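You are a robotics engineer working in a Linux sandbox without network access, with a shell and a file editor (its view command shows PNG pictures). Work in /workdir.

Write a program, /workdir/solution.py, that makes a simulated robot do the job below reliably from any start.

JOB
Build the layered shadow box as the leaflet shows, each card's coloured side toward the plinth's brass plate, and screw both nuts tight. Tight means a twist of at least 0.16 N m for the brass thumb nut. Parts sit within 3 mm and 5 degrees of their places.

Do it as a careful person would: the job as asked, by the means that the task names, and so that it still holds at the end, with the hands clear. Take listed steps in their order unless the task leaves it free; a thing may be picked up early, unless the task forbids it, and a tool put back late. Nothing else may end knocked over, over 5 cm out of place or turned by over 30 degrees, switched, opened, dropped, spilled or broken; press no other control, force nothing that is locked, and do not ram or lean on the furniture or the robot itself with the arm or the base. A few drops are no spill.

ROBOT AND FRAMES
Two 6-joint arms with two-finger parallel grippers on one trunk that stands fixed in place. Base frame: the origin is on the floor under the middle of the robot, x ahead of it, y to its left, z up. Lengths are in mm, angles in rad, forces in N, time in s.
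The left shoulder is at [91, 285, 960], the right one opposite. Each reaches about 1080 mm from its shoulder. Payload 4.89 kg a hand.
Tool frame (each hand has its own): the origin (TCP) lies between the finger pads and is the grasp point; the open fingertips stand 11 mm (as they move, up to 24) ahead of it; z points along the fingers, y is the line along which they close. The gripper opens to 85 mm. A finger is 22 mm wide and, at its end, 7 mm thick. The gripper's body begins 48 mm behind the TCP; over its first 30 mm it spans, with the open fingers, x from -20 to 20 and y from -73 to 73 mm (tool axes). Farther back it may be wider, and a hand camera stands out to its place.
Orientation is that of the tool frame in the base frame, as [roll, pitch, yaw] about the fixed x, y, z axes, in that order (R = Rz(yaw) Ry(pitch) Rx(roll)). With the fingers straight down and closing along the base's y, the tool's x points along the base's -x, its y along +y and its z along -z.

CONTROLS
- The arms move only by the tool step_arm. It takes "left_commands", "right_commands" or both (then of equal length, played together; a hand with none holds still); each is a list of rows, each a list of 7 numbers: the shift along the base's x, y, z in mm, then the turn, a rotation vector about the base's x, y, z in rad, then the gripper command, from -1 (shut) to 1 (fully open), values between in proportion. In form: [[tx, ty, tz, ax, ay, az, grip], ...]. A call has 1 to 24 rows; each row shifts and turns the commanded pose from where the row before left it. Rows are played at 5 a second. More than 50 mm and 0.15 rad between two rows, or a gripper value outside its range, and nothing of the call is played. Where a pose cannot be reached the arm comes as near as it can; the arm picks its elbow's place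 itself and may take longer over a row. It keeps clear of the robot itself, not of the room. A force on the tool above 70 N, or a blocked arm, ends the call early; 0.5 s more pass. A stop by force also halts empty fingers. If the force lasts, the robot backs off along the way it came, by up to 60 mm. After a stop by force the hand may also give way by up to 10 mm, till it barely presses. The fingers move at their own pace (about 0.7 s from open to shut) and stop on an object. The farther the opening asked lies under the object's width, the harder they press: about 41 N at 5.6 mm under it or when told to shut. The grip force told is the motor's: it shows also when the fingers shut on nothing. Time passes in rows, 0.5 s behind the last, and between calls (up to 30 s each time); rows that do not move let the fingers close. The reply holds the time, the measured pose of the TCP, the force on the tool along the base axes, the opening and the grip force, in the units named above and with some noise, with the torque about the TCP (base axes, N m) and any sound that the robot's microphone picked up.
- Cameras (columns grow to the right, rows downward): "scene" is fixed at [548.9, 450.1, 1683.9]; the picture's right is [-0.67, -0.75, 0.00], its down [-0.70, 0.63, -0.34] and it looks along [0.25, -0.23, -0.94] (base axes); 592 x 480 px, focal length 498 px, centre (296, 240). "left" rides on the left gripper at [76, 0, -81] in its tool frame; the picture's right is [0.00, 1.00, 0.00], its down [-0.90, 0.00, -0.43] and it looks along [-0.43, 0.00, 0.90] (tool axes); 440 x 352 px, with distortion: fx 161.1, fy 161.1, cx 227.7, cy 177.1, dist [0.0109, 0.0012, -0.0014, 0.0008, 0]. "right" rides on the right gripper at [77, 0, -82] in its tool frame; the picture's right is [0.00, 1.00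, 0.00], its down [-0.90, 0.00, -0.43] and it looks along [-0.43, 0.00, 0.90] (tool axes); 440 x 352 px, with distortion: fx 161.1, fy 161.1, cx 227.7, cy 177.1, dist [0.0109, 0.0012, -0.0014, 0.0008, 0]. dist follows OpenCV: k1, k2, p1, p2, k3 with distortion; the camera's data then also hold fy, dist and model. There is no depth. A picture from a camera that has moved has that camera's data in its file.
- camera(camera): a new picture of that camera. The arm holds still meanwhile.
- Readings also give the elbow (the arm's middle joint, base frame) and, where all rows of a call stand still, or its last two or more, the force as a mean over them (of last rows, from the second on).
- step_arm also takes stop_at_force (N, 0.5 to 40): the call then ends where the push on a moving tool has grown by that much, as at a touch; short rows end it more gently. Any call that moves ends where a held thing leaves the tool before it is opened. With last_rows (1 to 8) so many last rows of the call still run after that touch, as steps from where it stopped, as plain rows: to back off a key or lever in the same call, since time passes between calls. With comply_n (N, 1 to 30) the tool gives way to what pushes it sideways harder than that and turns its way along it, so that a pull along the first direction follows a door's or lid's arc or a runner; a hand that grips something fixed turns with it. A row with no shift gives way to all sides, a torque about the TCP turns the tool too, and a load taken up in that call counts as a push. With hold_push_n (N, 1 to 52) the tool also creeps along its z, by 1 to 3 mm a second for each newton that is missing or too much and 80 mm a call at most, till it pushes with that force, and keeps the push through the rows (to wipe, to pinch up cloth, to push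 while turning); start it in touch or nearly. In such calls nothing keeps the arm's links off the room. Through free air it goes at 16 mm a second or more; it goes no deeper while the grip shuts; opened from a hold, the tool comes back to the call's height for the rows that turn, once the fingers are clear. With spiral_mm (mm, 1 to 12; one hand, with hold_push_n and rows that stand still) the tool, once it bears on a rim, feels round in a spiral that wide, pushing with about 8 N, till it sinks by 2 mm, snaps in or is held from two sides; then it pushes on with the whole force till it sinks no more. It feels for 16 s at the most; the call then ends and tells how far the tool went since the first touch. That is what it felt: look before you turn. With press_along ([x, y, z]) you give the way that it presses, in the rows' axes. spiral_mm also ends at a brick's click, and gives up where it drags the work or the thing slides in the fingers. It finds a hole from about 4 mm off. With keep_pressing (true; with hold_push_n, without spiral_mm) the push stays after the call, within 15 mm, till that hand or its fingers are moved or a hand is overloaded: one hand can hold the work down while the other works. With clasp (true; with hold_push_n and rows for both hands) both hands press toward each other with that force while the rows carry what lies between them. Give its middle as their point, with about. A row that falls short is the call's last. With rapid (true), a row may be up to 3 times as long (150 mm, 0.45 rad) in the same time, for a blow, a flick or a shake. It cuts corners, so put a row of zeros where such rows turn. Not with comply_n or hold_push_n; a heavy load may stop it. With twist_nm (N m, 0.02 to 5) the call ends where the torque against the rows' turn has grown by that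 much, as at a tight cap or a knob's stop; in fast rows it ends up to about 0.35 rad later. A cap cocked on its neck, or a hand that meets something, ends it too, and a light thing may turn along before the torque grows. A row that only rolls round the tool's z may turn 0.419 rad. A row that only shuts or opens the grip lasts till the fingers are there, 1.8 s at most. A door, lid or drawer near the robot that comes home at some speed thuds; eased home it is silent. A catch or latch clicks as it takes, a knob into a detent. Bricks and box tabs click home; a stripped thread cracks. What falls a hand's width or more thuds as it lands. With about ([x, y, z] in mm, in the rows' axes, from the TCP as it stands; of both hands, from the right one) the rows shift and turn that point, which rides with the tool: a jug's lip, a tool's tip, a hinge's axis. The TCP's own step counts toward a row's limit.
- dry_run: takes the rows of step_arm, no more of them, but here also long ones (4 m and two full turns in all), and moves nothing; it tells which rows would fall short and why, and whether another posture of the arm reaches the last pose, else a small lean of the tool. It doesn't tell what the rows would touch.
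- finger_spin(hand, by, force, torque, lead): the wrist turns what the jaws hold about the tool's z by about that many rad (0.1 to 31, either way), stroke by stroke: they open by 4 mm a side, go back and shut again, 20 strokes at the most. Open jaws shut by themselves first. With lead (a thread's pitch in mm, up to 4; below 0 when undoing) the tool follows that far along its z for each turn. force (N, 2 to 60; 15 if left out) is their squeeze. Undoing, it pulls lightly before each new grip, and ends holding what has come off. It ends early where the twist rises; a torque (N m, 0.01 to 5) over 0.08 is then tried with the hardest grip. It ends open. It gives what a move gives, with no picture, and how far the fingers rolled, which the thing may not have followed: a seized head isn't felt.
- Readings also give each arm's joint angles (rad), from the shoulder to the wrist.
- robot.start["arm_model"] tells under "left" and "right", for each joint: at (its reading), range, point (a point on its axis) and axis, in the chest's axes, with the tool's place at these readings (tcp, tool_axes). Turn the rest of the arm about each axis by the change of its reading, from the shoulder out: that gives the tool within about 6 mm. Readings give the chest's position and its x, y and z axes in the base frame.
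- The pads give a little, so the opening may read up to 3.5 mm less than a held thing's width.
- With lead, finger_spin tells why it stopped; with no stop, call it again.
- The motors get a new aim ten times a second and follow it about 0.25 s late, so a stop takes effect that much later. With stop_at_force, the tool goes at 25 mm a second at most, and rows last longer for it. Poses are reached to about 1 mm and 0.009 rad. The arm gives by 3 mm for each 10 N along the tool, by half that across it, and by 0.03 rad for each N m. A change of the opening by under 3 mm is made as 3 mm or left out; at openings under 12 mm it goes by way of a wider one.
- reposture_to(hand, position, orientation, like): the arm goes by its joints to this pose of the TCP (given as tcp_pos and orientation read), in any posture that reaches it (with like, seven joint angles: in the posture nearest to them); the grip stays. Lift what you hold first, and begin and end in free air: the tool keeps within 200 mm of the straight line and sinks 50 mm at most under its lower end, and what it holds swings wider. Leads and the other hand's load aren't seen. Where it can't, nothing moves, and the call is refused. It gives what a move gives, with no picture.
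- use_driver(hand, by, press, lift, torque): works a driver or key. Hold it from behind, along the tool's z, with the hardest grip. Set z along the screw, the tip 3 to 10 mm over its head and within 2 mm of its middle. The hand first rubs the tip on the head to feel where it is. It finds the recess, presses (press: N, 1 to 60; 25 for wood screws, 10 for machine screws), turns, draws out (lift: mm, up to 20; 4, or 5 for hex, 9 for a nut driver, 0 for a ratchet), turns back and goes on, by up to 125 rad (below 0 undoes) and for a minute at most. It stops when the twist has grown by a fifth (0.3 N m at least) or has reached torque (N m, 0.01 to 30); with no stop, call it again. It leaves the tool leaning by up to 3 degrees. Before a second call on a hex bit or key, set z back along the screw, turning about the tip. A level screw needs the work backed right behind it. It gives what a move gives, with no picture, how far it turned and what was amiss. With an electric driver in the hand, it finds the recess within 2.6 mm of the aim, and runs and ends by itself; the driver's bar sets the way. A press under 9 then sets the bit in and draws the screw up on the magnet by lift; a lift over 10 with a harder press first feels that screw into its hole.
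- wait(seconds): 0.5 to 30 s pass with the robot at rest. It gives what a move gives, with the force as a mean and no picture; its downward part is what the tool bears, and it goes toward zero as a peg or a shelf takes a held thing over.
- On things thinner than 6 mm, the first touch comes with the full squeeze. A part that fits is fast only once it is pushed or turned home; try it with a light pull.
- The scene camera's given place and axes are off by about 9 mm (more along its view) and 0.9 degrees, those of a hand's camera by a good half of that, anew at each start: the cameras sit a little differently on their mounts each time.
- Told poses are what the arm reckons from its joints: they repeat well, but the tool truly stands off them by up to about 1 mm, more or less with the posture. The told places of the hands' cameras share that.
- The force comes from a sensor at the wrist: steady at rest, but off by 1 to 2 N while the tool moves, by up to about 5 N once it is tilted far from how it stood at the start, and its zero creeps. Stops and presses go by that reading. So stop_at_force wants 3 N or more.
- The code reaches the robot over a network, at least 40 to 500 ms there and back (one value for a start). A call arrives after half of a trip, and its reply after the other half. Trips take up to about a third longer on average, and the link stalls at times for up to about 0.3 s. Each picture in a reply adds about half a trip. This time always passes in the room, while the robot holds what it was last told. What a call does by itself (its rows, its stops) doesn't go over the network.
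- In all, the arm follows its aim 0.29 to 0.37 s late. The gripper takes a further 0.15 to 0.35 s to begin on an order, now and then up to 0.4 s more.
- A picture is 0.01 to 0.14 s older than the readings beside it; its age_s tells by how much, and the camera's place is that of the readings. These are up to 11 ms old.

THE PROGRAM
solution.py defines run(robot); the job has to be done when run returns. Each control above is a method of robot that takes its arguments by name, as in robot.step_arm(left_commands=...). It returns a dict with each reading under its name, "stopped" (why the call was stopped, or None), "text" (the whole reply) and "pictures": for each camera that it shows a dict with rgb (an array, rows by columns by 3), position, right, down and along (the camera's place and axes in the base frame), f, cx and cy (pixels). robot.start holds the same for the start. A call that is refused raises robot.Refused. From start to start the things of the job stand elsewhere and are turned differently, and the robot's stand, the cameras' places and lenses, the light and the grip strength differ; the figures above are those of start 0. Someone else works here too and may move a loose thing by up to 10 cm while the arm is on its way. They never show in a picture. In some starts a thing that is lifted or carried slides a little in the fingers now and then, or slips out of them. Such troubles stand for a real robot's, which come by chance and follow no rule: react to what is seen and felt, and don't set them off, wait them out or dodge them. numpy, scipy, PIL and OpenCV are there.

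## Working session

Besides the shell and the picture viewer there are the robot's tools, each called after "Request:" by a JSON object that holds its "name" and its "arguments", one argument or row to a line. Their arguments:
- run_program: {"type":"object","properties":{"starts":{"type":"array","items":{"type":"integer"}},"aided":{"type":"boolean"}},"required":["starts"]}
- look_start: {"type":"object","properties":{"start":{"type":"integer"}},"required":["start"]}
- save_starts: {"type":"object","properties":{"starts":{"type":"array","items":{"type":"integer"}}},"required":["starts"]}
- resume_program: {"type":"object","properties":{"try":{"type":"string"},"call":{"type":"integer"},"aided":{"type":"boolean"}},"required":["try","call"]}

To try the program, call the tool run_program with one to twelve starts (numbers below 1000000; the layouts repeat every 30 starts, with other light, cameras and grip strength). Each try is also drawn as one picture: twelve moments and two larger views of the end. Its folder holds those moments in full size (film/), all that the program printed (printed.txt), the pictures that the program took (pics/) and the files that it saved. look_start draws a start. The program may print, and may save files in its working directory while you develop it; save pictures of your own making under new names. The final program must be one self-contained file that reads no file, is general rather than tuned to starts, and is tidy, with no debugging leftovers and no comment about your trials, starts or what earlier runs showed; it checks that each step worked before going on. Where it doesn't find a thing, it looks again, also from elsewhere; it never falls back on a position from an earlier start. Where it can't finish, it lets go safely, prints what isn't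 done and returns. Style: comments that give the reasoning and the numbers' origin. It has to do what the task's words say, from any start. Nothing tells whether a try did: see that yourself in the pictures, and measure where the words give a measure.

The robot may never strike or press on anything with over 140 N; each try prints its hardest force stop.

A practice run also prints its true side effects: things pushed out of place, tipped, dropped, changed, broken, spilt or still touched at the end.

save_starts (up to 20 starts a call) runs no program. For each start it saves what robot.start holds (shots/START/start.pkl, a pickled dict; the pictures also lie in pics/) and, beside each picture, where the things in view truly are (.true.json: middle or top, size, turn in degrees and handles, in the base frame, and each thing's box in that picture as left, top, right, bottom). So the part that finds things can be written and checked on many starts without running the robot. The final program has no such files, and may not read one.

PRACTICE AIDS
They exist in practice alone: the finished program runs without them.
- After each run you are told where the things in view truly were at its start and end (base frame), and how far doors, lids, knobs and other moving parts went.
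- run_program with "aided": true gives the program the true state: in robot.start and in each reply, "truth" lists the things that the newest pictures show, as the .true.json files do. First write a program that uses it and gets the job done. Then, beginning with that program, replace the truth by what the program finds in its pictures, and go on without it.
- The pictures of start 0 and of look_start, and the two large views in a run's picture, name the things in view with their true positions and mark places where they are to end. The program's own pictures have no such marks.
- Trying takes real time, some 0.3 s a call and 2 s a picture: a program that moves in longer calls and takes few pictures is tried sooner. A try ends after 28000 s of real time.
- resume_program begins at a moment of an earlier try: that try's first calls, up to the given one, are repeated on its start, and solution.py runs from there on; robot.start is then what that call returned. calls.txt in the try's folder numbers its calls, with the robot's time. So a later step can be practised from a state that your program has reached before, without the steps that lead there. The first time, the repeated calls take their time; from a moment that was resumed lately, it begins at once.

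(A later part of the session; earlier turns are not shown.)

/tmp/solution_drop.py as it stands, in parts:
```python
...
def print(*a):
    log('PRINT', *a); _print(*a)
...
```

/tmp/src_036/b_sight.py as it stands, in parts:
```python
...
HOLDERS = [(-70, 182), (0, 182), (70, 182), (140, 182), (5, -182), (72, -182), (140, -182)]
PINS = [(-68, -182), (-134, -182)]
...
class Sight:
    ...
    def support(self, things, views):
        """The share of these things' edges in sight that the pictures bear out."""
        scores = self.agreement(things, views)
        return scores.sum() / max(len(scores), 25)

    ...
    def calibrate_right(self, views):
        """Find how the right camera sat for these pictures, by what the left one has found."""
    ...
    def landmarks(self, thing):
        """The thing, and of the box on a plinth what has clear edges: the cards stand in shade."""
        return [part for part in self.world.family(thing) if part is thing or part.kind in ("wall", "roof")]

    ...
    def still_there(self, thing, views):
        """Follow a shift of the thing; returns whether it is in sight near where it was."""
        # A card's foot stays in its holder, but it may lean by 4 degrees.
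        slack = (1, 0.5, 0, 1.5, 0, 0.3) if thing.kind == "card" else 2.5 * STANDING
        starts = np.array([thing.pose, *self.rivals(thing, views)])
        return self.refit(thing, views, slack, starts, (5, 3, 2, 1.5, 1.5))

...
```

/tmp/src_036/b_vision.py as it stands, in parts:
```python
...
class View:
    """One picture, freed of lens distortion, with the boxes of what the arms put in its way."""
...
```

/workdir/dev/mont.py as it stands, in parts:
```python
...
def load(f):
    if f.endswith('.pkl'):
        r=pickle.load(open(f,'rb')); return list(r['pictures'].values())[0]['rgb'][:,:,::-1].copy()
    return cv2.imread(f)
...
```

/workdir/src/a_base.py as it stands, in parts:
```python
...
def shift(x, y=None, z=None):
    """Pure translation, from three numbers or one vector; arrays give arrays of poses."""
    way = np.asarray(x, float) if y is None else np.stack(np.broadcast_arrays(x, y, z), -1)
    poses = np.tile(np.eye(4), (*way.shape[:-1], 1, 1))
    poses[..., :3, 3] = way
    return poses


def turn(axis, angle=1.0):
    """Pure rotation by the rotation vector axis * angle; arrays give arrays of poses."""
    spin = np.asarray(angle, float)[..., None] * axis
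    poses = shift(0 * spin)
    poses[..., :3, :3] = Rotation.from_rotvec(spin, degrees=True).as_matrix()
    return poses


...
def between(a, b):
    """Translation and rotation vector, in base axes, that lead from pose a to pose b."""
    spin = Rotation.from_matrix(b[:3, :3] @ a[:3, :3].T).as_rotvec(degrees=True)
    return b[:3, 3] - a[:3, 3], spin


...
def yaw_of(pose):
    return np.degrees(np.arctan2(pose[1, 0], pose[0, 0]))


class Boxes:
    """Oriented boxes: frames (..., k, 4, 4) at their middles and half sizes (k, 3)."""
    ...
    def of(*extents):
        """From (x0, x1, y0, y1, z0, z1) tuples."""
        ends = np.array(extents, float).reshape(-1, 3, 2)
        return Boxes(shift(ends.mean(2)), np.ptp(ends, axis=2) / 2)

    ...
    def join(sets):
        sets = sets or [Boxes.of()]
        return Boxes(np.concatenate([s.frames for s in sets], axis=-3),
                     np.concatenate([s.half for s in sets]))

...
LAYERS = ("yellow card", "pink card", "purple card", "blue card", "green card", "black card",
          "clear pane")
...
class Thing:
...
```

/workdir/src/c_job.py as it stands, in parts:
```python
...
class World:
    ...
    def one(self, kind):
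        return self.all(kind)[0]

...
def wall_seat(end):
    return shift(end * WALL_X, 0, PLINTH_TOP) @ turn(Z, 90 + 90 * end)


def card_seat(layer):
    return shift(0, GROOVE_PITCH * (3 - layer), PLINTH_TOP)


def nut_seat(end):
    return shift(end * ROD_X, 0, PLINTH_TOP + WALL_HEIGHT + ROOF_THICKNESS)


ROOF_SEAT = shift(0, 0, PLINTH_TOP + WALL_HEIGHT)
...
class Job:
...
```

```bash
cd /workdir; sed -n 1,345p src/b_sight.py
```

```text
# ------------------------------------------------------------------------------- looking

# A hand's camera in the tool's frame, and how far it may sit off that (mm and degrees).
CAMERA = shift(76, 0, -81) @ frame(np.zeros(3), (-0.431, 0, 0.902), Y)
MOUNT_SLACK = np.array([5, 5, 10, 0.6, 0.6, 0.6])

# What belongs to the board, in the board's frame: the cards' holders and the walls' pins.
HOLDERS = [(-70, 182), (0, 182), (70, 182), (140, 182), (5, -182), (72, -182), (140, -182)]
PINS = [(-68, -182), (-134, -182)]

# Eye, target and the picture's upward direction for a first round over the board, in its
# frame. They look in from three sides, which is what tells how the camera sits.
ROUND = [((-220, 110, 270), (20, 170, 40), -X), ((-20, 60, 300), (30, 200, 0), Y),
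         ((-200, 0, 230), (60, 0, 10), -X), ((-20, -40, 300), (0, -190, 0), -Y),
         ((-220, -120, 270), (0, -170, 40), -X)]

STANDING = np.array([1, 1, 0, 0, 0, 0.6])       # the ways a thing can move, in mm and degrees
LOOSE = np.array([1, 1, 1, 0.8, 0.8, 0.8])
HALF_TURNS = turn(np.vstack([0 * X, X, Y, Z]), 180)

# The ways a carried part can move between the pads.
IN_HAND = {"wall": (0.4, 1.5, 3, 1, 0.3, 0.3), "card": (1.5, 0.4, 3, 0.3, 2, 0.3),
           "roof": (1.5, 0.4, 3, 0.3, 1, 0.3), "nut": (1, 1, 1, 0, 0, 0)}
PLAY = (0.5, 0.5, 0.5, 0.3, 0.3, 0.3)           # of a wall or the roof on the rods

BORNE_OUT = 0.3         # share of an outline that pictures must bear out; chance gives about 0.1
BEYOND_DOUBT = 0.43     # a fallen part gives 0.5 or more, and a half-right match for it up to 0.4
BRASS_BORNE_OUT = 0.6   # the same for a nut's patch of brass, where a good match gives 0.9


def aim(eye, target, up, above=15):
    """The tool pose that shows the target so many degrees over the picture's middle, where
    the fingers do not cover it."""
    ahead = unit(np.asarray(target, float) - eye)
    return frame(eye, ahead, np.cross(ahead, up)) @ turn(X, -above) @ inv(CAMERA)


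def distinct(poses, middle, cell=15):
    """The first of the poses for each place, to so many mm, and each rough direction."""
    keys = np.c_[(poses @ shift(middle))[:, :3, 3] / cell, 22 / cell * abs(poses[:, :3, 1])]
    return poses[np.sort(np.unique(np.rint(keys), axis=0, return_index=True)[1])]


def half_turns(thing):
    """No turn, and half turns about the thing's middle and its x, y and z axes."""
    return shift(thing.middle) @ HALF_TURNS @ shift(-thing.middle)


def swung(tool, pose):
    """The poses of a slab that has swung in its plane about the fingertips."""
    tips = tool @ shift(fingertip(0) * Z)
    return tips @ turn(Y, np.arange(-40, 41, 8)) @ inv(tips) @ pose


class Sight:
    """Finds the things in the hands' pictures and keeps the world's poses up to date."""

    def __init__(self, world):
        self.world = world
        self.cameras = {"left": Camera(), "right": Camera()}
        self.dice = np.random.default_rng(0)
        self.fresh = None           # the thing that was last found from close by

    # -- taking pictures

    def look(self, hand="left"):
        world = self.world
        picture = world.robot.camera(camera=hand)["pictures"][hand]
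        arms = Boxes.join([world.left.boxes(), world.right.boxes()])
        return View(picture, self.cameras[hand], Boxes(arms.frames[0], arms.half))

    def look_from(self, pose, hand="left"):
        arm = getattr(self.world, hand)
        arm.travel(pose, None if arm.load else 0.0)
        return self.look(hand)

    def look_at(self, points, blinds, nearest, earlier, fronts=None, hand="left"):
        """A picture from a free place that has most of these points in sight, is close to
        them, and is on another side than the earlier pictures. Flat things are looked at from
        one of their fronts, whose lengths tell how good they are."""
        arm, target = getattr(self.world, hand), points.mean(0)
        around, steep, far = np.array(list(itertools.product(
            range(0, 360, 30), (15, 35, 55), nearest * np.array([1, 1.3, 1.65, 2.1])))).T
        ways = (turn(Z, around) @ turn(Y, steep))[:, :3, 2]
        eyes = target + far[:, None] * ways
        shown = np.array([(blinds.hit(eye, points - eye) > 0.98).mean() for eye in eyes])
        before = np.array([0 * Z] + [unit(view.pose[:3, 3] - target) for view in earlier])
        merit = shown ** 2 * (0.2 + norm(ways[:, None] - before, axis=2).min(1).clip(0, 0.7)) / far
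        if fronts is not None:
            merit *= np.max([ways @ front for front in fronts], axis=0).clip(0, 0.7) ** 3
        ups = turn(Z, np.arange(5, 360, 45))[:, :3, 0]
        poses = np.array([aim(eye, target, up, 22) for eye in eyes for up in ups])
        effort = norm(poses[:, :3, :3] - arm.pose[:3, :3], axis=(1, 2))
        merit = np.repeat(merit, len(ups)) * (1 - 0.07 * effort) * (arm.spare(poses) > 3)
        best = np.argsort(-merit)[:min(300, np.count_nonzero(merit))]
        free = arm.laden(poses[best], 20.0).gap(self.world.obstacles(arm, arm.load)) > 15
        for pose in poses[best[free]][:8]:
            with contextlib.suppress(NoWay):
                return [self.look_from(pose, hand)]
        return []

    def look_closely(self, thing, earlier=()):
        """Two pictures of the thing from new sides."""
        points, views = carry(thing.pose, OUTLINES[thing.name].point[::3]), []
        back, nearest = thing.pose[:3, 1], 140 if thing.kind == "nut" else 210
        fronts = (-back, 0.7 * back, 0.25 * Z) if thing.kind == "card" else None
        for _ in range(2):
            views += self.look_at(points + Z, self.blinds(thing), nearest, [*earlier, *views], fronts)
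        return views

    # -- matching one thing

    def blinds(self, *without):
        """The boxes of all things but these and what is built on them."""
        gone = [part for thing in without for part in self.world.family(thing)]
        return Boxes.join([thing.boxes for thing in self.world.things if thing not in gone])

    def overlap(self, thing, poses):
        """How deep the thing would sink into others in these poses; pins and rods may be in holes."""
        others = self.blinds(thing)
        stout = others.half[:, :2].max(1) > 3
        return -SOLIDS[thing.kind].at(poses).gap(Boxes(others.frames[stout], others.half[stout]), 0.0)

    def agreement(self, things, views):
        """From 0 to 1 for each point of these things' edges in sight, whether the pictures show an
        edge there, to within half a pixel and half a millimetre."""
        scores = [np.zeros(0)]
        for thing, view in itertools.product(things, views):
            blinds = Boxes.join([other.boxes for other in self.world.things if other is not thing])
            edges = view.edges(OUTLINES[thing.name], thing.pose[None], blinds)
            if len(edges.seen):
                offsets, clearness = view.offsets(edges, 1.5)
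                leeway = 0.5 * np.hypot(1, view.focal / edges.seen[:, 2])
                scores.append(np.sqrt(clearness) * np.exp(-(offsets / leeway) ** 2))
        return np.concatenate(scores)

    def support(self, things, views):
        """The share of these things' edges in sight that the pictures bear out."""
        scores = self.agreement(things, views)
        return scores.sum() / max(len(scores), 25)

    def rater(self, thing, views, thinning=1):
        """A function that rates poses of the thing."""
        outline, blinds = OUTLINES[thing.name][::thinning], self.blinds(thing)
        return lambda poses, reach: merit_of(views, outline, poses, blinds, reach)

    def rough_poses(self, thing, views):
        """Some quite different upright poses that put the thing where the views agree on its colour.

        Each 5 mm cell over the table gets the share of views that show the colour there. A
        pose is good if cells just inside its edges have a high share and those outside a low one.
        """
        if thing.kind == "nut":
            return self.brass_spots(thing, views)
        outline, blinds, dice = OUTLINES[thing.name], self.blinds(thing), self.dice
        shape = np.array([124, 128, 36])
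        corner = self.world.one("table").place + (-210, -290, 0)
        cells = corner + 5.0 * np.indices(shape).reshape(3, -1).T
        votes, seen_by = np.zeros((2, len(cells)))
        for view in views:
            seen = carry(inv(view.pose), cells)
            shown = view.shows(seen, blinds)
            votes[shown] += likeness(view.colours(view.project(seen[shown])), lit(outline.paint[0, 0], 0.5))
            seen_by += shown
        share = votes / (seen_by + 0.7)
        spans = outline.span.reshape(-1, 3)
        odds = norm(spans, axis=1).clip(0, 10)
        some = dice.choice(len(spans), 70, p=odds / odds.sum())
        probes = np.vstack([outline.point[some // 2] + way * unit(spans[some]) for way in (4, -7)])

        def rate(poses, _):
            points = probes @ poses[:, :3, :3].transpose(0, 2, 1) + (poses[:, None, :3, 3] - corner)
            index = np.clip(np.rint(points / 5).astype(int), 0, shape - 1)
            values = share.reshape(shape)[index[..., 0], index[..., 1], index[..., 2]]
            return values[:, :70].sum(1) - 0.6 * values[:, 70:].sum(1)

        count = 40000
        poses = turn(Z, dice.uniform(0, 360, count))
        # What lies loose has something under it, which rules out most of the cells.
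        odds = share ** 4 * (abs(blinds.distance(cells)) < 130) + 1e-9
        anchors = np.einsum("nij,nj->ni", poses[:, :3, :3], dice.choice(probes[:70], count))
        poses[:, :3, 3] = dice.choice(cells, count, p=odds / odds.sum()) - anchors
        poses[:, 2, 3] = self.world.one("board").place[2]
        poses = distinct(poses[np.argsort(-rate(poses, 0))[:3000]], thing.middle)[:200]
        poses = climb(rate, poses, 12 * STANDING, thing.middle, dice)
        return distinct(poses[self.overlap(thing, poses) < 15], thing.middle)[:16]

    def match(self, thing, views, poses):
        """Put the thing, which stands upright or is in the hand, at its best match from these rough
        poses; returns whether the pictures bear it out.

        The best matches are compared with their half turns, which look much alike.
        """
        if not len(poses):
            return False
        if thing.kind == "nut":
            return self.match_nut(thing, views, poses)
        held = thing is self.world.left.load
        slack, turns = 8 * (LOOSE if held else STANDING), half_turns(thing)[::1 if held else 3]
        rate = self.rater(thing, views, 1 + len(OUTLINES[thing.name].point) // 100)
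        best = climb(rate, poses, slack, thing.middle, self.dice)[:2, None]
        poses = (best @ turns).reshape(-1, 4, 4)
        poses = climb(self.rater(thing, views), poses, slack / 3, thing.middle, self.dice)
        if thing.kind == "plinth":      # its outline does not tell front from back
            poses = poses @ HALF_TURNS[3 * (poses[:, :3, 0] @ thing.pose[:3, 0] < 0)]
        self.world.put(thing, poses[0])
        if not self.refit(thing, views, slack / 3, poses):
            return False
        if held:
            self.turn_right_way(thing, views)
            return True
        return self.overlap(thing, thing.pose[None])[0] < 8 and not self.on_leaflet(thing, thing.pose[None])[0]

    def on_leaflet(self, thing, poses):
        """Whether the leaflet's drawings, which have edges everywhere, could pass for the thing."""
        return self.world.one("leaflet").boxes.distance((poses @ shift(thing.middle))[:, :3, 3]) < 35

    def turn_right_way(self, part, views):
        """With a card's rim in the same place, its window or its sun decides. The roof's outline
        does not tell its top from its underside, but where its crest is, walnut has to show."""
        poses = part.pose @ half_turns(part)
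        if part.kind == "card":
            part.pose = poses[np.argmax(self.rater(part, views)(poses, 2.0) + poses[:, 2, 2])]
        elif part.kind == "roof":
            crest = np.array(list(itertools.product((-12, 0, 12), [0], (20, 25, 30))))
            blinds = Boxes.join([self.blinds(part), ROOF_PLATE.at(part.pose)])
            votes = poses[:2, 2, 2] - 2 * self.overlap(part, poses[:2])
            for view, side in itertools.product(views, (0, 1)):
                seen = carry(inv(view.pose) @ poses[side], crest)
                colours = view.colours(view.project(seen[view.shows(seen, blinds)]))
                votes[side] += (likeness(colours, lit(PAINTS["walnut"], 0.5)) - 0.5).sum()
            part.pose = poses[np.argmax(votes)]

    def set_level(self, thing, views):
        """A thing that nearly stands on the board or the table does stand on it."""
        board = self.world.one("board")
        on_board = (abs(carry(inv(board.pose), thing.place)[:2]) < SOLIDS["board"].half[0, :2]).all()
        floor = (board if on_board else self.world.one("table")).place[2]
        if tilt_of(thing.pose) < 1.5 and abs(thing.place[2] - floor) < 4:
            middle = carry(thing.pose, thing.middle)
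            thing.pose = frame((*middle[:2], floor), Z, thing.pose[:3, 0])
            fit(views, [thing], {(thing,): 3 * STANDING}, self.world.things, (2, 1.5))

    # -- matching a nut

    def yellow(self, nut):
        """The boxes of what could pass for this nut: the leaflet has brass in its drawings."""
        world = self.world
        return Boxes.join([Boxes.of((-37, 37, -64, -61, 2, 18)).at(world.one("plinth").pose)] + [
            Boxes(thing.boxes.frames, thing.boxes.half + 1.5) for thing in world.things
            if thing.name in ("nut", "yellow card", "leaflet") and thing is not nut])

    def brass_around(self, nut, views, pose):
        return Brass(views, carry(pose, nut.middle), self.blinds(nut), self.yellow(nut))

    def brass_spots(self, nut, views):
        """Upright poses for the nut on what lies behind each brass patch in the pictures."""
        blinds, yellow, spots = self.blinds(nut), self.yellow(nut), [np.zeros((0, 4))]
        for view in views:
            _, _, sizes, middles = cv2.connectedComponentsWithStats(np.uint8(brass_shares(view) > 0.5))
            eye, rays = view.pose[:3, 3], view.rays(middles[1:])
            depth = blinds.hit(eye, rays).clip(0, 1000)
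            area = sizes[1:, cv2.CC_STAT_AREA] * (depth / view.focal) ** 2      # all of it has 300 to 600
            good = (area > 60) & (area < 1500) & (depth < 700) & (rays[:, 2] < -0.2)
            good &= np.minimum(yellow.hit(eye, rays) - 5, view.blinds.hit(eye, rays)) > depth
            heads = eye + (depth + NUT_HEAD / rays[:, 2])[:, None] * rays
            spots.append(np.c_[heads - NUT_HEAD * Z, abs(area - 550)][good])
        spots = np.vstack(spots)
        return distinct(shift(spots[np.argsort(spots[:, 3]), :3]), nut.middle)

    def match_nut(self, nut, views, poses):
        """Rest the nut upright at each of these places, and at the best one in all stances."""
        def rest(near, stances, slack):
            brass = self.brass_around(nut, views, near)
            ground = Ground(brass.place, self.blinds(nut))

            def rate(poses, _=None):
                merit = brass.rate(ground.rest(poses))
                return merit - abs(merit) * (0.1 * ground.wobble(poses) + 0.03 * (1 - poses[:, 2, 2]))

            poses = shift(brass.place) @ stances @ shift(-nut.middle)
            best = ground.rest(climb(rate, poses, slack, nut.middle, self.dice, 100)[:1])
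            return rate(best)[0], brass.support(best[0]), best[0]

        upright = np.eye(4)[None]
        near = max((rest(pose, upright, 5 * STANDING) for pose in poses[:12]), key=first)[2]
        # On level ground it can also lean on its collar, lie on its side or lie on its head.
        stances = turn(Z, np.arange(0, 850, 45)[:17]) @ turn(Y, np.repeat((40, 90, 180), (8, 8, 1)))
        standing, askew = rest(near, upright, 2 * STANDING), rest(near, stances, np.array([3, 3, 3, 15, 15, 0]))
        # A little tilt always fits a little better, as it makes up for small errors.
        _, support, nut.pose = askew if tilt_of(askew[2]) > 12 and askew[0] > 1.02 * standing[0] else standing
        return support > BRASS_BORNE_OUT

    # -- searching

    def scanning(self, thing, views, radius, nearest, fronts=None):
        """Adds a picture to the views at each turn: of the place nearest to the thing's present
        one, and within this radius of it, that has not been seen from two sides yet."""
        place, blinds = thing.place, self.blinds(thing)
        grid = np.array(list(itertools.product(range(-190, 280, 20), range(-270, 340, 20), [18])))
        spots = carry(self.world.one("table").pose, grid)
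        spots = spots[(blinds.distance(spots) > 8) & np.isinf(blinds.hit(spots, 0 * spots + Z))]
        away, looks = norm((spots - place)[:, :2], axis=1), np.zeros(len(spots))
        counted = 0
        while True:
            for view in views[counted:]:
                looks += view.shows(carry(inv(view.pose), spots), blinds)
            counted, within = len(views), away < away.min() + radius
            unseen = np.flatnonzero(within & (looks <= max(looks[within].min(), 1)))
            near = norm(spots[unseen, None] - spots[unseen], axis=2) < 100
            focus = np.argmax(np.sqrt(near.sum(1)) / (100 + away[unseen]))
            views += self.look_at(spots[unseen[near[focus]]], blinds, nearest, views[-3:], fronts)
            looks += 2 * (norm(spots - spots[unseen[focus]], axis=1) < 30)      # it may be out of all sight
            yield

    def hunt(self, thing, views, guesses=(), patience=12):
        """Search these pictures, and then more of them, for a nut or for a thing that stands
        upright. Returns whether it is found."""
        last, views, close = thing.pose, list(views), []
        # A large part that is lost may stick up anywhere, so the hand keeps its distance.
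        scan = self.scanning(thing, views, np.inf, 220 if thing.kind == "nut" else 320)
        for left in range(patience, -1, -1):
            if len(views) > 1 and self.match(thing, views[-14:], np.array(
                    [*guesses, *self.rough_poses(thing, views[-14:])])):
                close = self.look_closely(thing, close)
                if close and self.match(thing, close, thing.pose[None]):
                    return True
                views += close
            self.world.put(thing, last)
            if left:
                next(scan)
        return False

    def find_nuts(self, views, patience):
        """Look for the nuts that have not been found yet."""
        world = self.world
        while len(world.all("nut")) < 2:
            nut = Thing("nut", "nut", world.one("board").pose)
            if not self.hunt(nut, views, patience=patience):
                return
            world.things.append(nut)

    # -- the first look round
```

```bash
cd /workdir; sed -n 345,660p src/b_sight.py
```

```text
    # -- the first look round

    def find_board(self, view):
        """The board lies on a table about 740 high, somewhere before the left arm. What stands
        on it is not known yet and hides much of its edge, so the table's edge is matched too."""
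        world = self.world
        world.things = []
        outline = OUTLINES["board"] + OUTLINES["table"]
        outline.point[len(OUTLINES["board"].point):, 2] -= BOARD_THICKNESS
        nothing = self.blinds()

        def rate(poses, reach):
            return evidence([view], outline, poses, nothing, reach)[0]

        x, y, yaw = self.dice.uniform((650, 50, -20), (950, 500, 20), (4000, 3)).T
        poses = shift(x, y, 740 + BOARD_THICKNESS) @ turn(Z, yaw)
        poses = poses[np.argsort(-rate(poses, 8.0))[:20]]
        board = climb(rate, poses, np.array([20, 20, 0, 0, 0, 3]), 0 * Z, self.dice)[0]
        holders = [board @ shift(x, y, 0) @ turn(Z, 90) for x, y in HOLDERS]
        world.things = [
            Thing("board", "board", board), Thing("table", "table", board @ shift(-BOARD_THICKNESS * Z)),
            Thing("leaflet", "leaflet", board @ shift(188.5, 0, -BOARD_THICKNESS) @ turn(Y, -60)),
            *(Thing("holder", "holder", pose) for pose in holders),
            *(Thing("pin", "pin", board @ shift(x, y, 0)) for x, y in PINS),
            *(Thing(name, "card", pose) for name, pose in zip(LAYERS, holders))]
        return merit_of([view], OUTLINES["board"], board[None], self.blinds(world.one("board")))[0] > 0

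    def balance(self, views):
        """Take the camera's colour cast and brightness from the lit parts of the board."""
        board = self.world.one("board")
        blinds = self.blinds(board)
        colours = [view.beside(view.edges(OUTLINES["board"], board.pose[None], blinds), 6)[0] for view in views]
        views[0].camera.white = views[0].camera.white * np.percentile(np.vstack(colours), 65, axis=0)

    def adjust(self, views, things, reaches):
        """Fit the camera's seat and these things to the pictures, all together."""
        world = self.world
        loose = {(views[0].camera,): MOUNT_SLACK,
                 (world.one("board"), *world.all("holder"), *world.all("pin"), *world.all("card")): 8 * STANDING,
                 (world.one("table"), world.one("leaflet")): 8 * STANDING}
        for thing in things:
            if thing.kind in ("plinth", "roof", "wall", "card"):
                loose[thing,] = (4, 0, 0, 0, 0, 0) if thing.kind == "card" else 4 * STANDING
        fit(views, things, loose, world.things, reaches)

    def calibrate(self):
        """Find the board and how the left camera sits; returns the pictures taken for it."""
        world, camera = self.world, self.cameras["left"]
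        for y in (300, 180, 380):
            views = [self.look_from(aim(np.array([570.0, y, 1160]), (800, y, 750), -X))]
            if not self.find_board(views[0]):
                continue
            board = world.one("board").pose
            views += [self.look_from(aim(carry(board, eye), carry(board, target), up))
                      for eye, target, up in ROUND]
            # A fit that took wrong edges for the board's is begun anew from another guess.
            for _ in range(6):
                self.balance(views[:1])
                self.adjust(views, world.things[:3], (12, 10, 8, 6, 4, 3))
                self.balance(views)
                if self.support(world.things[:1], views) > 0.45:
                    return views
                camera.pose = nudge(MOUNT_SLACK * self.dice.normal(size=6))
                self.find_board(views[0])
        raise GiveUp("the board is not in sight")

    def sort_cards(self, views):
        """Tell which card stands in which holder, and which way it faces."""
        cards = self.world.all("card")
        poses = np.array([[card.pose @ half @ shift(along * X) for half in HALF_TURNS[::3]
                           for along in range(-12, 13, 4)] for card in cards])
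        merit = np.array([[merit_of(views, OUTLINES[name], row, blinds) for name in LAYERS]
                          for row, blinds in zip(poses, map(self.blinds, cards))])
        for slot, layer in zip(*linear_sum_assignment(-merit.max(2))):
            cards[layer].pose = poses[slot, merit[slot, layer].argmax()]

    def face_plinth(self, views):
        """Turn the plinth's frame so that its -y face is the one with the brass plate."""
        plinth = self.world.one("plinth")
        plate = np.array([(x, -63, z) for x in range(-28, 29, 4) for z in (8, 12)])
        blinds, views = self.blinds(plinth), list(views)
        for attempt in range(5):
            votes = 0.0
            for view, (sign, half) in itertools.product(views, zip((1, -1), HALF_TURNS[::3])):
                seen = carry(inv(view.pose) @ plinth.pose @ half, plate)
                squarely = unit(carry(inv(plinth.pose @ half), view.pose[:3, 3]) - plate[0])[1] < -0.4
                colours = view.colours(view.project(seen[view.shows(seen, blinds) & squarely]))
                # Blue over green is about 0.5 in brass and 0.85 in walnut.
                votes += sign * np.clip((0.72 - colours[:, 2] / colours[:, 1]) / 0.1, -1, 1).sum()
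            if abs(votes) > 15:
                plinth.pose = plinth.pose @ HALF_TURNS[0 if votes > 0 else 3]
                return
            side = plinth.pose @ HALF_TURNS[3 * (attempt % 2)]
            views += self.look_at(carry(side, plate - 2 * Y), self.blinds(), 200, views[-2:], [-side[:3, 1]])
        raise GiveUp("the plinth's brass plate is not in sight")

    def survey(self):
        """Find everything. Each thing found tells what hides what, so the large ones go first."""
        world = self.world
        views = self.calibrate()
        self.sort_cards(views)
        known, middle, options = world.things, world.one("board").pose, []
        # The plinth and the roof can pass for each other, so either is tried first.
        for kinds in itertools.permutations(("plinth", "roof")):
            world.things = list(known)
            for thing in (Thing(kind, kind, middle) for kind in kinds):
                if self.match(thing, views, self.rough_poses(thing, views)):
                    world.things.append(thing)
            options.append((sum(self.support([thing], views) for thing in world.things[len(known):]),
                            world.things))
        world.things = max(options, key=first)[1]
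        for kind in [kind for kind in ("plinth", "roof") if not world.all(kind)] + ["wall", "wall"]:
            thing = Thing(kind, kind, middle)
            if not (self.match(thing, views, self.rough_poses(thing, views))
                    or self.hunt(thing, views)):
                raise GiveUp(f"the {kind} is nowhere to be seen")
            world.things.append(thing)
        self.adjust(views, world.things, (3, 2, 1.5, 1.5))
        self.face_plinth(views)
        self.find_nuts(views, 3)        # one that hides behind a card shows once the cards are in

    # -- keeping track

    @property
    def post(self):
        """From where the right camera watches the box's front. Held upright, it would bring the
        wrist's last joint to its end."""
        place = self.world.one("plinth").place
        return aim(place + (-320, -110, 190), place + (0, 0, 130), Z + 0.8 * Y, 20)

    def watch(self):
        if norm(between(self.world.right.pose, self.post)[0]) > 15:
            self.world.right.travel(self.post)
        return self.look("right")

    def calibrate_right(self, views):
        """Find how the right camera sat for these pictures, by what the left one has found."""
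        world, camera = self.world, views[0].camera
        white, fits = camera.white, []
        things = [thing for thing in world.things if thing.kind != "nut" and thing is not world.left.load]
        for guess in range(5):
            camera.pose, camera.white = nudge(min(guess, 1) * MOUNT_SLACK * self.dice.normal(size=6)), white
            self.balance(views)
            fit(views, things, {(camera,): MOUNT_SLACK}, world.things, (8, 6, 4, 3, 2, 1.5))
            self.balance(views)
            fits.append((self.support(things, views), camera.pose, camera.white))
        _, camera.pose, camera.white = max(fits, key=first)

    def views_of(self, part):
        """The left camera has a card edge-on, and the roof hides the box from it."""
        return [self.watch(), self.look()] if part.kind in ("card", "roof") else [self.look()]

    def landmarks(self, thing):
        """The thing, and of the box on a plinth what has clear edges: the cards stand in shade."""
        return [part for part in self.world.family(thing) if part is thing or part.kind in ("wall", "roof")]

    def refit(self, part, views, slack, starts, reaches=(3, 2, 1.5, 1.5)):
        """Fit the part from each of these poses, the likeliest first, and keep the best fit if
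        the pictures bear it out; returns whether they do. A built part is fitted with the plinth."""
        world = self.world
        if part.kind == "nut":
            brass = self.brass_around(part, views, starts[len(starts) // 2])
            best = climb(brass.rate, starts, np.array(slack), part.middle, self.dice)[0]
            found = brass.support(best) > BRASS_BORNE_OUT
            part.pose = best if found else part.pose
            return found
        base = world.one("plinth") if part in world.built else part
        things, marks = world.family(base), list(dict.fromkeys([part, *self.landmarks(base)]))
        loose = {(mark,): PLAY for mark in marks if mark is not base}
        loose.update({tuple(things): 2 * STANDING, tuple(world.family(part)): slack})

        def restore(poses):
            for thing, pose in zip(things, poses):
                thing.pose = pose

        def verdict():
            # Among many look-alike edges, a match off the likeliest pose has to be clearly better.
            support = self.support(self.landmarks(part), views)
            moved = norm(carry(part.pose, part.middle) - carry(starts[0], part.middle))
            return support - 0.07 * np.clip(moved / 2.5 - 1, 0, 1), support, [thing.pose for thing in things]

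        begun = [thing.pose for thing in things]
        world.put(part, starts[0])
        fits = [verdict()]
        for start in starts:
            restore(begun)
            world.put(part, start)
            fit(views, marks, loose, world.things, reaches)
            fits.append(verdict())
        _, support, poses = max(fits, key=first)
        restore(poses if support > BORNE_OUT else begun)
        return support > BORNE_OUT

    def rivals(self, thing, views):
        """Poses to compare with the thing's. A card may lean either way in its holder, a wall
        looks much the same when turned round, and a plinth or roof that has been pushed along
        its own edges still matches in part."""
        if thing.kind == "card":
            return frame(thing.place, Z, thing.pose[:3, 0]) @ turn(X, (-4, 4))
        if thing.kind == "wall":
            return [thing.pose @ half_turns(thing)[3]]
        if thing.kind not in ("plinth", "roof"):
            return []
        top = next((part for part in self.world.family(thing) if part.kind == "roof"), thing)
        rate = self.rater(top, views, 1 + len(OUTLINES[top.name].point) // 100)
        twists = self.dice.uniform(-1, 1, (600, 6)) * (1, 1, 0, 0, 0, 0.3) * (self.dice.random((600, 6)) < 0.7)
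        starts = top.pose @ nudge(twists * self.dice.choice((15, 50), (600, 1)))
        best = climb(rate, starts[np.argsort(-rate(starts, 4.0))[:8]], 4 * STANDING, top.middle, self.dice)
        return best[:2] @ inv(top.pose) @ thing.pose

    def still_there(self, thing, views):
        """Follow a shift of the thing; returns whether it is in sight near where it was."""
        # A card's foot stays in its holder, but it may lean by 4 degrees.
        slack = (1, 0.5, 0, 1.5, 0, 0.3) if thing.kind == "card" else 2.5 * STANDING
        starts = np.array([thing.pose, *self.rivals(thing, views)])
        return self.refit(thing, views, slack, starts, (5, 3, 2, 1.5, 1.5))

    def confirm(self, thing):
        """Look once more before the fingers go down; returns whether they may.

        The view from just over the fingers may be poor. So a thing that has only now been found
        from close by is trusted: the fingers will feel if it is gone.
        """
        thing = self.world.one("plinth") if thing in self.world.built else thing
        fresh, self.fresh, before = self.fresh, None, thing.pose
        if self.still_there(thing, [self.look()]):
            return max(map(norm, between(before, thing.pose))) < 8
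        return thing is fresh

    def find_again(self, thing, *guesses):
        """Look closely at each of the poses that the thing may have, and failing that hunt for it."""
        views, self.fresh = [], thing
        for pose in guesses:
            self.world.put(thing, pose)
            close = self.look_closely(thing)
            views += close
            if thing.kind == "nut":     # one that lies well off the guess may show in one picture only
                found = close and self.match(thing, close, pose[None]) and norm(thing.place - pose[:3, 3]) < 25
            else:
                found = not self.world.astray(thing) and self.still_there(thing, close)
            if found:
                return
            self.world.put(thing, pose)
        if len(self.world.family(thing)) > 1:
            # The box cannot have gone far, and the fingers will feel if it is not where it was.
            self.hunt(thing, views, [thing.pose], patience=2)
            return
        if thing.kind not in SLABS:
            found = self.hunt(thing, views, guesses)
        else:       # a roof that has not been dropped is likely to have been pushed aside
            found = (thing.kind == "roof" and thing.dropped is None and self.hunt(thing, views, patience=2)
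                     or Fallen(self, thing).find(views))
        if not found:
            raise GiveUp(f"the {thing.name} is nowhere to be seen")

    def measure_hold(self):
        """See with the right camera how a part sits in the left hand, whichever way that is."""
        arm, views = self.world.left, []
        part = arm.load
        points = carry(part.pose, OUTLINES[part.name].point[::3])
        face = -(part.pose @ SLABS[part.kind][0])[:3, 1]
        fingers = gripper_boxes(arm.opening).at(arm.pose)
        for _ in range(2):
            views += self.look_at(points, Boxes.join([self.blinds(part), fingers]), 230, views,
                                  [face * np.sign(face[2] + 0.6)], "right")
        if not views:
            raise NoWay("the right camera has no place to look from")
        # The arm's small errors differ from those at its post, so these pictures get their own fit.
        views[0].camera = views[-1].camera = Camera()
        self.calibrate_right(views)
        if not self.match(part, views, swung(arm.pose, part.pose)):
            part.pose = arm.pose @ arm.hold
            raise Trouble(f"it cannot be seen how the {part.name} sits in the fingers")
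        holds = inv(arm.pose) @ part.pose[None]
        if part.name in ("clear pane", "roof"):     # their outlines are the same after any half turn
            holds = holds @ half_turns(part)
        arm.hold = holds[np.argmin(norm((holds - arm.hold)[:, :3, :3], axis=(1, 2)))]
        part.pose = arm.pose @ arm.hold

    def check_load(self):
        """See how far the load has slid in the fingers, and where the plinth stands; returns
        whether the plinth is in sight."""
        arm = self.world.left
        load, views = arm.load, self.views_of(arm.load)
        slides = shift(0, 0, -np.arange(0, 4 if load.kind == "nut" else 16, 4))
        slid = np.array([load.pose, *(slides @ arm.pose @ arm.first_hold)])
        plinth = self.world.one("plinth")
        before, in_sight = plinth.pose, self.still_there(plinth, views)
        if load.kind == "roof" and max(map(norm, between(before, plinth.pose))) < 4:
            self.world.put(plinth, before)      # in the roof's shade it looks 1 to 2 mm farther off
        found = self.refit(load, views, IN_HAND[load.kind], slid)
        if not found and load.kind == "card":       # one that has slid down to its rim can swing, too
            poses = np.concatenate([swung(arm.pose, shift(-6 * Z) @ pose) for pose in slid[1:]])
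            poses = climb(self.rater(load, views), poses, np.array([6, 0, 6, 0, 6, 0]), load.middle, self.dice)
            found = self.refit(load, views, IN_HAND["card"], poses[:2])
        if found:
            arm.hold = inv(arm.pose) @ load.pose
        return in_sight

    def height_over_seat(self, part, seat):
        """Note the part as built; returns how high it looks to stand over its seat, or infinity
        if it is not seen there."""
        world, plinth = self.world, self.world.one("plinth")
        world.built[part], part.pose = seat, plinth.pose @ seat
        starts = shift(0, 0, np.arange(0, 25, 5)) @ part.pose
        found = self.refit(part, self.views_of(part), (0.5, 0.5, 3, 0.7, 0.7, 0.3), starts)
        height = part.place[2] - (plinth.pose @ seat)[2, 3]
        world.put(plinth, plinth.pose)
        return height if found else np.inf


class Fallen:
    """The search for a wall, a card or the roof that may lie in any way."""

    def __init__(self, sight, part):
        self.sight, self.world, self.part = sight, sight.world, part
```

```bash
cd /workdir; ls runs/047_start450; ls runs/047_start450/pics | head -40; head -c 600 runs/047_start450/pics/$(ls runs/047_start450/pics | grep json | sed -n 4p); echo; sed -n '430,470p' runs/047_start450/calls.txt | cut -c1-110; ls dev
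```

```text
calls.txt
film
film.png
pics
printed.txt
solution.py
484_left.json
484_left.png
487_left.json
487_left.png
489_left.json
489_left.png
491_left.json
491_left.png
496_left.json
496_left.png
498_left.json
498_left.png
500_left.json
500_left.png
502_left.json
502_left.png
505_left.json
505_left.png
507_left.json
507_left.png
509_left.json
509_left.png
511_left.json
511_left.png
513_left.json
513_left.png
528_left.json
528_left.png
530_left.json
530_left.png
532_left.json
532_left.png
534_left.json
534_left.png
537_left.json
537_left.png
539_left.json
539_left.png
541_left.json
541_left.png
{"position": [568.8, 135.3, 1018.9], "right": [-0.0019, 0.9759, -0.2181], "down": [0.5337, 0.1855, 0.8251], "along": [0.8457, -0.1148, -0.5212], "f": 161.1, "cx": 227.7, "cy": 177.1, "fy": 161.1, "dist": [0.0109, 0.0012, -0.0014, 0.0008, 0], "model": "radial", "age_s": 0.049}
430 1171.3 s step_arm
431 1172.2 s step_arm
432 1173.7 s step_arm
433 1174.9 s step_arm
434 1176.6 s step_arm
435 1176.7 s camera
436 1178.2 s step_arm
437 1181.6 s step_arm
438 1181.7 s camera
439 1183.4 s step_arm
440 1183.5 s camera
441 1185.2 s step_arm
442 1185.3 s camera
443 1192.2 s step_arm
444 1193.7 s step_arm
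445 1197.5 s step_arm
446 1197.5 s camera
447 1201.6 s step_arm
448 1201.7 s camera
449 1208.5 s step_arm
450 1208.6 s camera
451 1215.3 s step_arm
452 1215.4 s camera
453 1221.9 s step_arm
454 1225.3 s step_arm
455 1225.3 s camera
456 1228.3 s step_arm
457 1228.4 s camera
458 1231.1 s step_arm
459 1231.2 s camera
460 1233.5 s step_arm
461 1233.6 s camera
462 1239.8 s step_arm
463 1239.8 s camera
464 1241.0 s step_arm
465 1242.2 s step_arm
466 1243.3 s step_arm
467 1244.4 s step_arm
468 1246.7 s step_arm
469 1248.2 s step_arm
470 1250.1 s step_arm
b2.py
b5.py
b6.py
b7.py
b8.py
bench.py
bench_truth.pkl
build.sh
collect.py
drop.py
ed.py
ex1.py
ex2.py
ex3.py
ex4.py
ex5.py
ex6.py
exlib.py
fall_truth.pkl
falls.py
geo.py
jolt.py
lab.py
lane.py
lg.sh
meas.py
mock.py
mockall.sh
mockfall.py
mockhunt.py
mockpass.py
mont.py
only_survey.py
par.sh
r1.py
reg.py
smoke.py
spy.py
stub_sight.py
t_drag.py
true5.pkl
want.py
```

```bash
cd /workdir; sed -n '/^class Camera/,/def project/p' src/b_vision.py; sed -n '/^def climb/,/^def /p' src/b_vision.py; sed -n '/^def merit_of/,/^def /p' src/b_vision.py; sed -n '/def follow/,/def settle/p' src/a_base.py
```

```text
class Camera:
    """What all pictures of one camera share: how it truly sits, and its colour cast."""

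    def __init__(self):
        self.pose = np.eye(4)       # in the frame of the camera as it is told
        self.white = np.array([0.68, 0.65, 0.58])       # the board's colour in its pictures


# Points on edges in a picture: the index of the pose, the place in the camera's frame, how many
# pixels a step along each camera axis moves the point inward across its edge, how many pixels
# wide the face inside is, and that face's colour.
Edges = collections.namedtuple("Edges", "pose seen pull width colour")


class View:
    """One picture, freed of lens distortion, with the boxes of what the arms put in its way."""

    def __init__(self, picture, camera, blinds):
        self.camera, self.blinds = camera, blinds
        self.known = self.depth = None      # the last boxes asked about, and depths found for them
        self.told = frame(picture["position"], picture["along"], picture["right"])
        self.focal, self.middle = picture["f"], np.array([picture["cx"], picture["cy"]])
        self.size = np.array(picture["rgb"].shape[1::-1])
        lens, ideal = (np.array([[self.focal, 0, picture["cx"]], [0, fy, picture["cy"]], [0, 0, 1]])
                       for fy in (picture["fy"], self.focal))
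        maps = cv2.initUndistortRectifyMap(lens, np.array(picture["dist"], float), None, ideal,
                                           tuple(self.size), cv2.CV_32FC1)
        # Blur spreads light, so edges stay in place only once the picture's gamma is undone.
        light = (picture["rgb"].astype(np.float32) / 255) ** 2.2
        self.light = cv2.remap(light, *maps, cv2.INTER_CUBIC).clip(0, 1)
        self.smooth = cv2.GaussianBlur(self.light ** (1 / 2.2), (0, 0), 0.6)
        self.heeded = np.ones(self.size[::-1], np.uint8)

    def ignoring(self, lines, blinds, backdrop, paint):
        """The same picture, but blind along those lines that are in sight, and blind before
        the backdrop except around this paint."""
        view, pixels = copy.copy(self), np.indices(self.size).T.reshape(-1, 2)
        clear = np.isinf(backdrop.hit(self.pose[:3, 3], self.rays(pixels))).reshape(self.heeded.shape)
        painted = np.max([likeness(self.smooth / self.camera.white, lit(paint, up)) for up in (0.2, 0.9)], axis=0)
        view.heeded = np.uint8(clear) | cv2.dilate(np.uint8(painted > 0.6), np.ones((5, 5)))
        seen = carry(inv(self.pose), lines)
        ends = self.project(seen[self.shows(seen.mean(1), blinds)])
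        cv2.polylines(view.heeded, list(np.rint(ends).astype(np.int32)), False, 0, 3)
        return view

    @property
    def pose(self):
        return self.told @ self.camera.pose

    def project(self, seen):
def climb(rate, poses, slack, middle, dice, effort=300):
    """Improve each pose by random steps about this middle, first as large as the slack and
    then ever smaller, while rate(poses, reach) looks ever more closely. Best first."""
    for size in (1.0, 0.8, 0.6, 0.45, 0.3, 0.2, 0.15, 0.1):
        twists = size * dice.normal(size=(len(poses), max(24, effort // len(poses)), 6)) * slack
        twists *= dice.random(twists.shape) < 0.6
        twists[:, 0] = 0
        steps = nudge(twists.reshape(-1, 6)).reshape(len(poses), -1, 4, 4)
        tries = poses[:, None] @ shift(middle) @ steps @ shift(-middle)
        merit = rate(tries.reshape(-1, 4, 4), 2 + 0.3 * size * max(slack[:3])).reshape(len(poses), -1)
        poses = tries[np.arange(len(poses)), merit.argmax(1)]
    return poses[np.argsort(-merit.max(1))]


def lever(points, pull):
def merit_of(views, outline, poses, blinds, reach=2.0):
    """Evidence beyond what chance gives, so that more points in sight are no gain as such."""
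    total, count = evidence(views, outline, poses, blinds, reach)
    return total - 0.25 * count


def nudge(twist):
    def follow(self, poses, step=36.0):
        """Go through the poses, pausing at each so that the lagging arm cuts no corner."""
        rows = []
        for a, b in zip([self.pose] + poses, poses):
            rows += self.rows(*between(a, b), step) + self.rows()
        stopped = self.play(rows)
        if stopped:
            self.world.jolted = True
            raise Trouble(f"the {self.hand} arm was {stopped}")
        if max(map(norm, between(self.pose, poses[-1]))) > 10:
            raise NoWay(f"the {self.hand} arm fell short of its goal")

    def travel(self, goal, opening=None):
        if opening is not None:
            self.asked = opening
        way = self.route(goal, 10.0) or self.route(goal, 4.0) or self.route(goal, 1.0)
        if way is None:
            raise NoWay(f"no free way for the {self.hand} arm")
        self.follow(way)

    def settle(self, goal, point=np.zeros(3)):
```

```bash
cd /workdir; cat > dev/b9.py <<'EOF'
import sys, json, time, pickle
import numpy as np
from PIL import Image
src=''.join(open(f'/workdir/src/{n}.py').read() for n in ('a_base','b_vision','b_sight','c_job'))
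exec(compile(src,'sol','exec'))
np.set_printoptions(precision=1, suppress=True)
class R:
    start = pickle.load(open(sorted(__import__('glob').glob('/workdir/shots/*/start.pkl'))[0],'rb'))
job = Job(R); w, sight = job.world, job.sight
B = shift(790, 255, 749); P = shift(855, 255, 749) @ turn(Z, -90)
w.things = [Thing('board','board',B),Thing('table','table',B@shift(0,0,-9)),Thing('leaflet','leaflet',B@shift(188.5,0,-9)@turn(Y,-60))]
w.things += [Thing('holder','holder',B@shift(x,y,0)@turn(Z,90)) for x,y in HOLDERS]+[Thing('pin','pin',B@shift(x,y,0)) for x,y in PINS]
w.things.append(Thing('plinth','plinth',P))
for n,k,s in [('wall','wall',wall_seat(1)),('wall','wall',wall_seat(-1)),('roof','roof',ROOF_SEAT),('nut','nut',nut_seat(-1))]+[(n,'card',card_seat(i)) for i,n in enumerate(LAYERS)]:
    t=Thing(n,k,P@s); w.things.append(t); w.built[t]=s
def view(n):
    p=json.load(open(f'/workdir/runs/047_start450/pics/{n}_left.json')); p['rgb']=np.array(Image.open(f'/workdir/runs/047_start450/pics/{n}_left.png').convert('RGB'))
    return View(p, sight.cameras['left'], Boxes.of())
cal=[view(n) for n in (484,487,489)]
sight.calibrate_right(cal); print('camera', between(np.eye(4), sight.cameras['left'].pose), sight.support(w.things[:1], cal))
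plinth=w.one('plinth'); roof=w.one('roof')
close=[view(n) for n in (491,496)]
if __name__=='__main__':
    print('still', sight.still_there(plinth, close), plinth.place, yaw_of(plinth.pose), sight.support(sight.landmarks(plinth), close))
EOF
export OMP_NUM_THREADS=1 OPENBLAS_NUM_THREADS=1; cd /tmp; time python /workdir/dev/b9.py; cd /workdir; python - <<'EOF'
from PIL import Image
ims=[Image.open(f'/workdir/runs/047_start450/pics/{n}_left.png') for n in (484,487,489,491,496,498,500,502,505)]
W=Image.new('RGB',(440*3,352*3))
for i,im in enumerate(ims): W.paste(im,(440*(i%3),352*(i//3)))
W.save('/tmp/m47.png')
EOF
```

```text
camera (array([-1.6,  2.6, -6.4]), array([ 0.5,  0.3, -1. ])) 0.6618879193508767
still True [810.7 272.8 749. ] -75.72886383621119 0.42911599225181163
real	0m5.117s
user	0m4.887s
sys	0m0.084s
```

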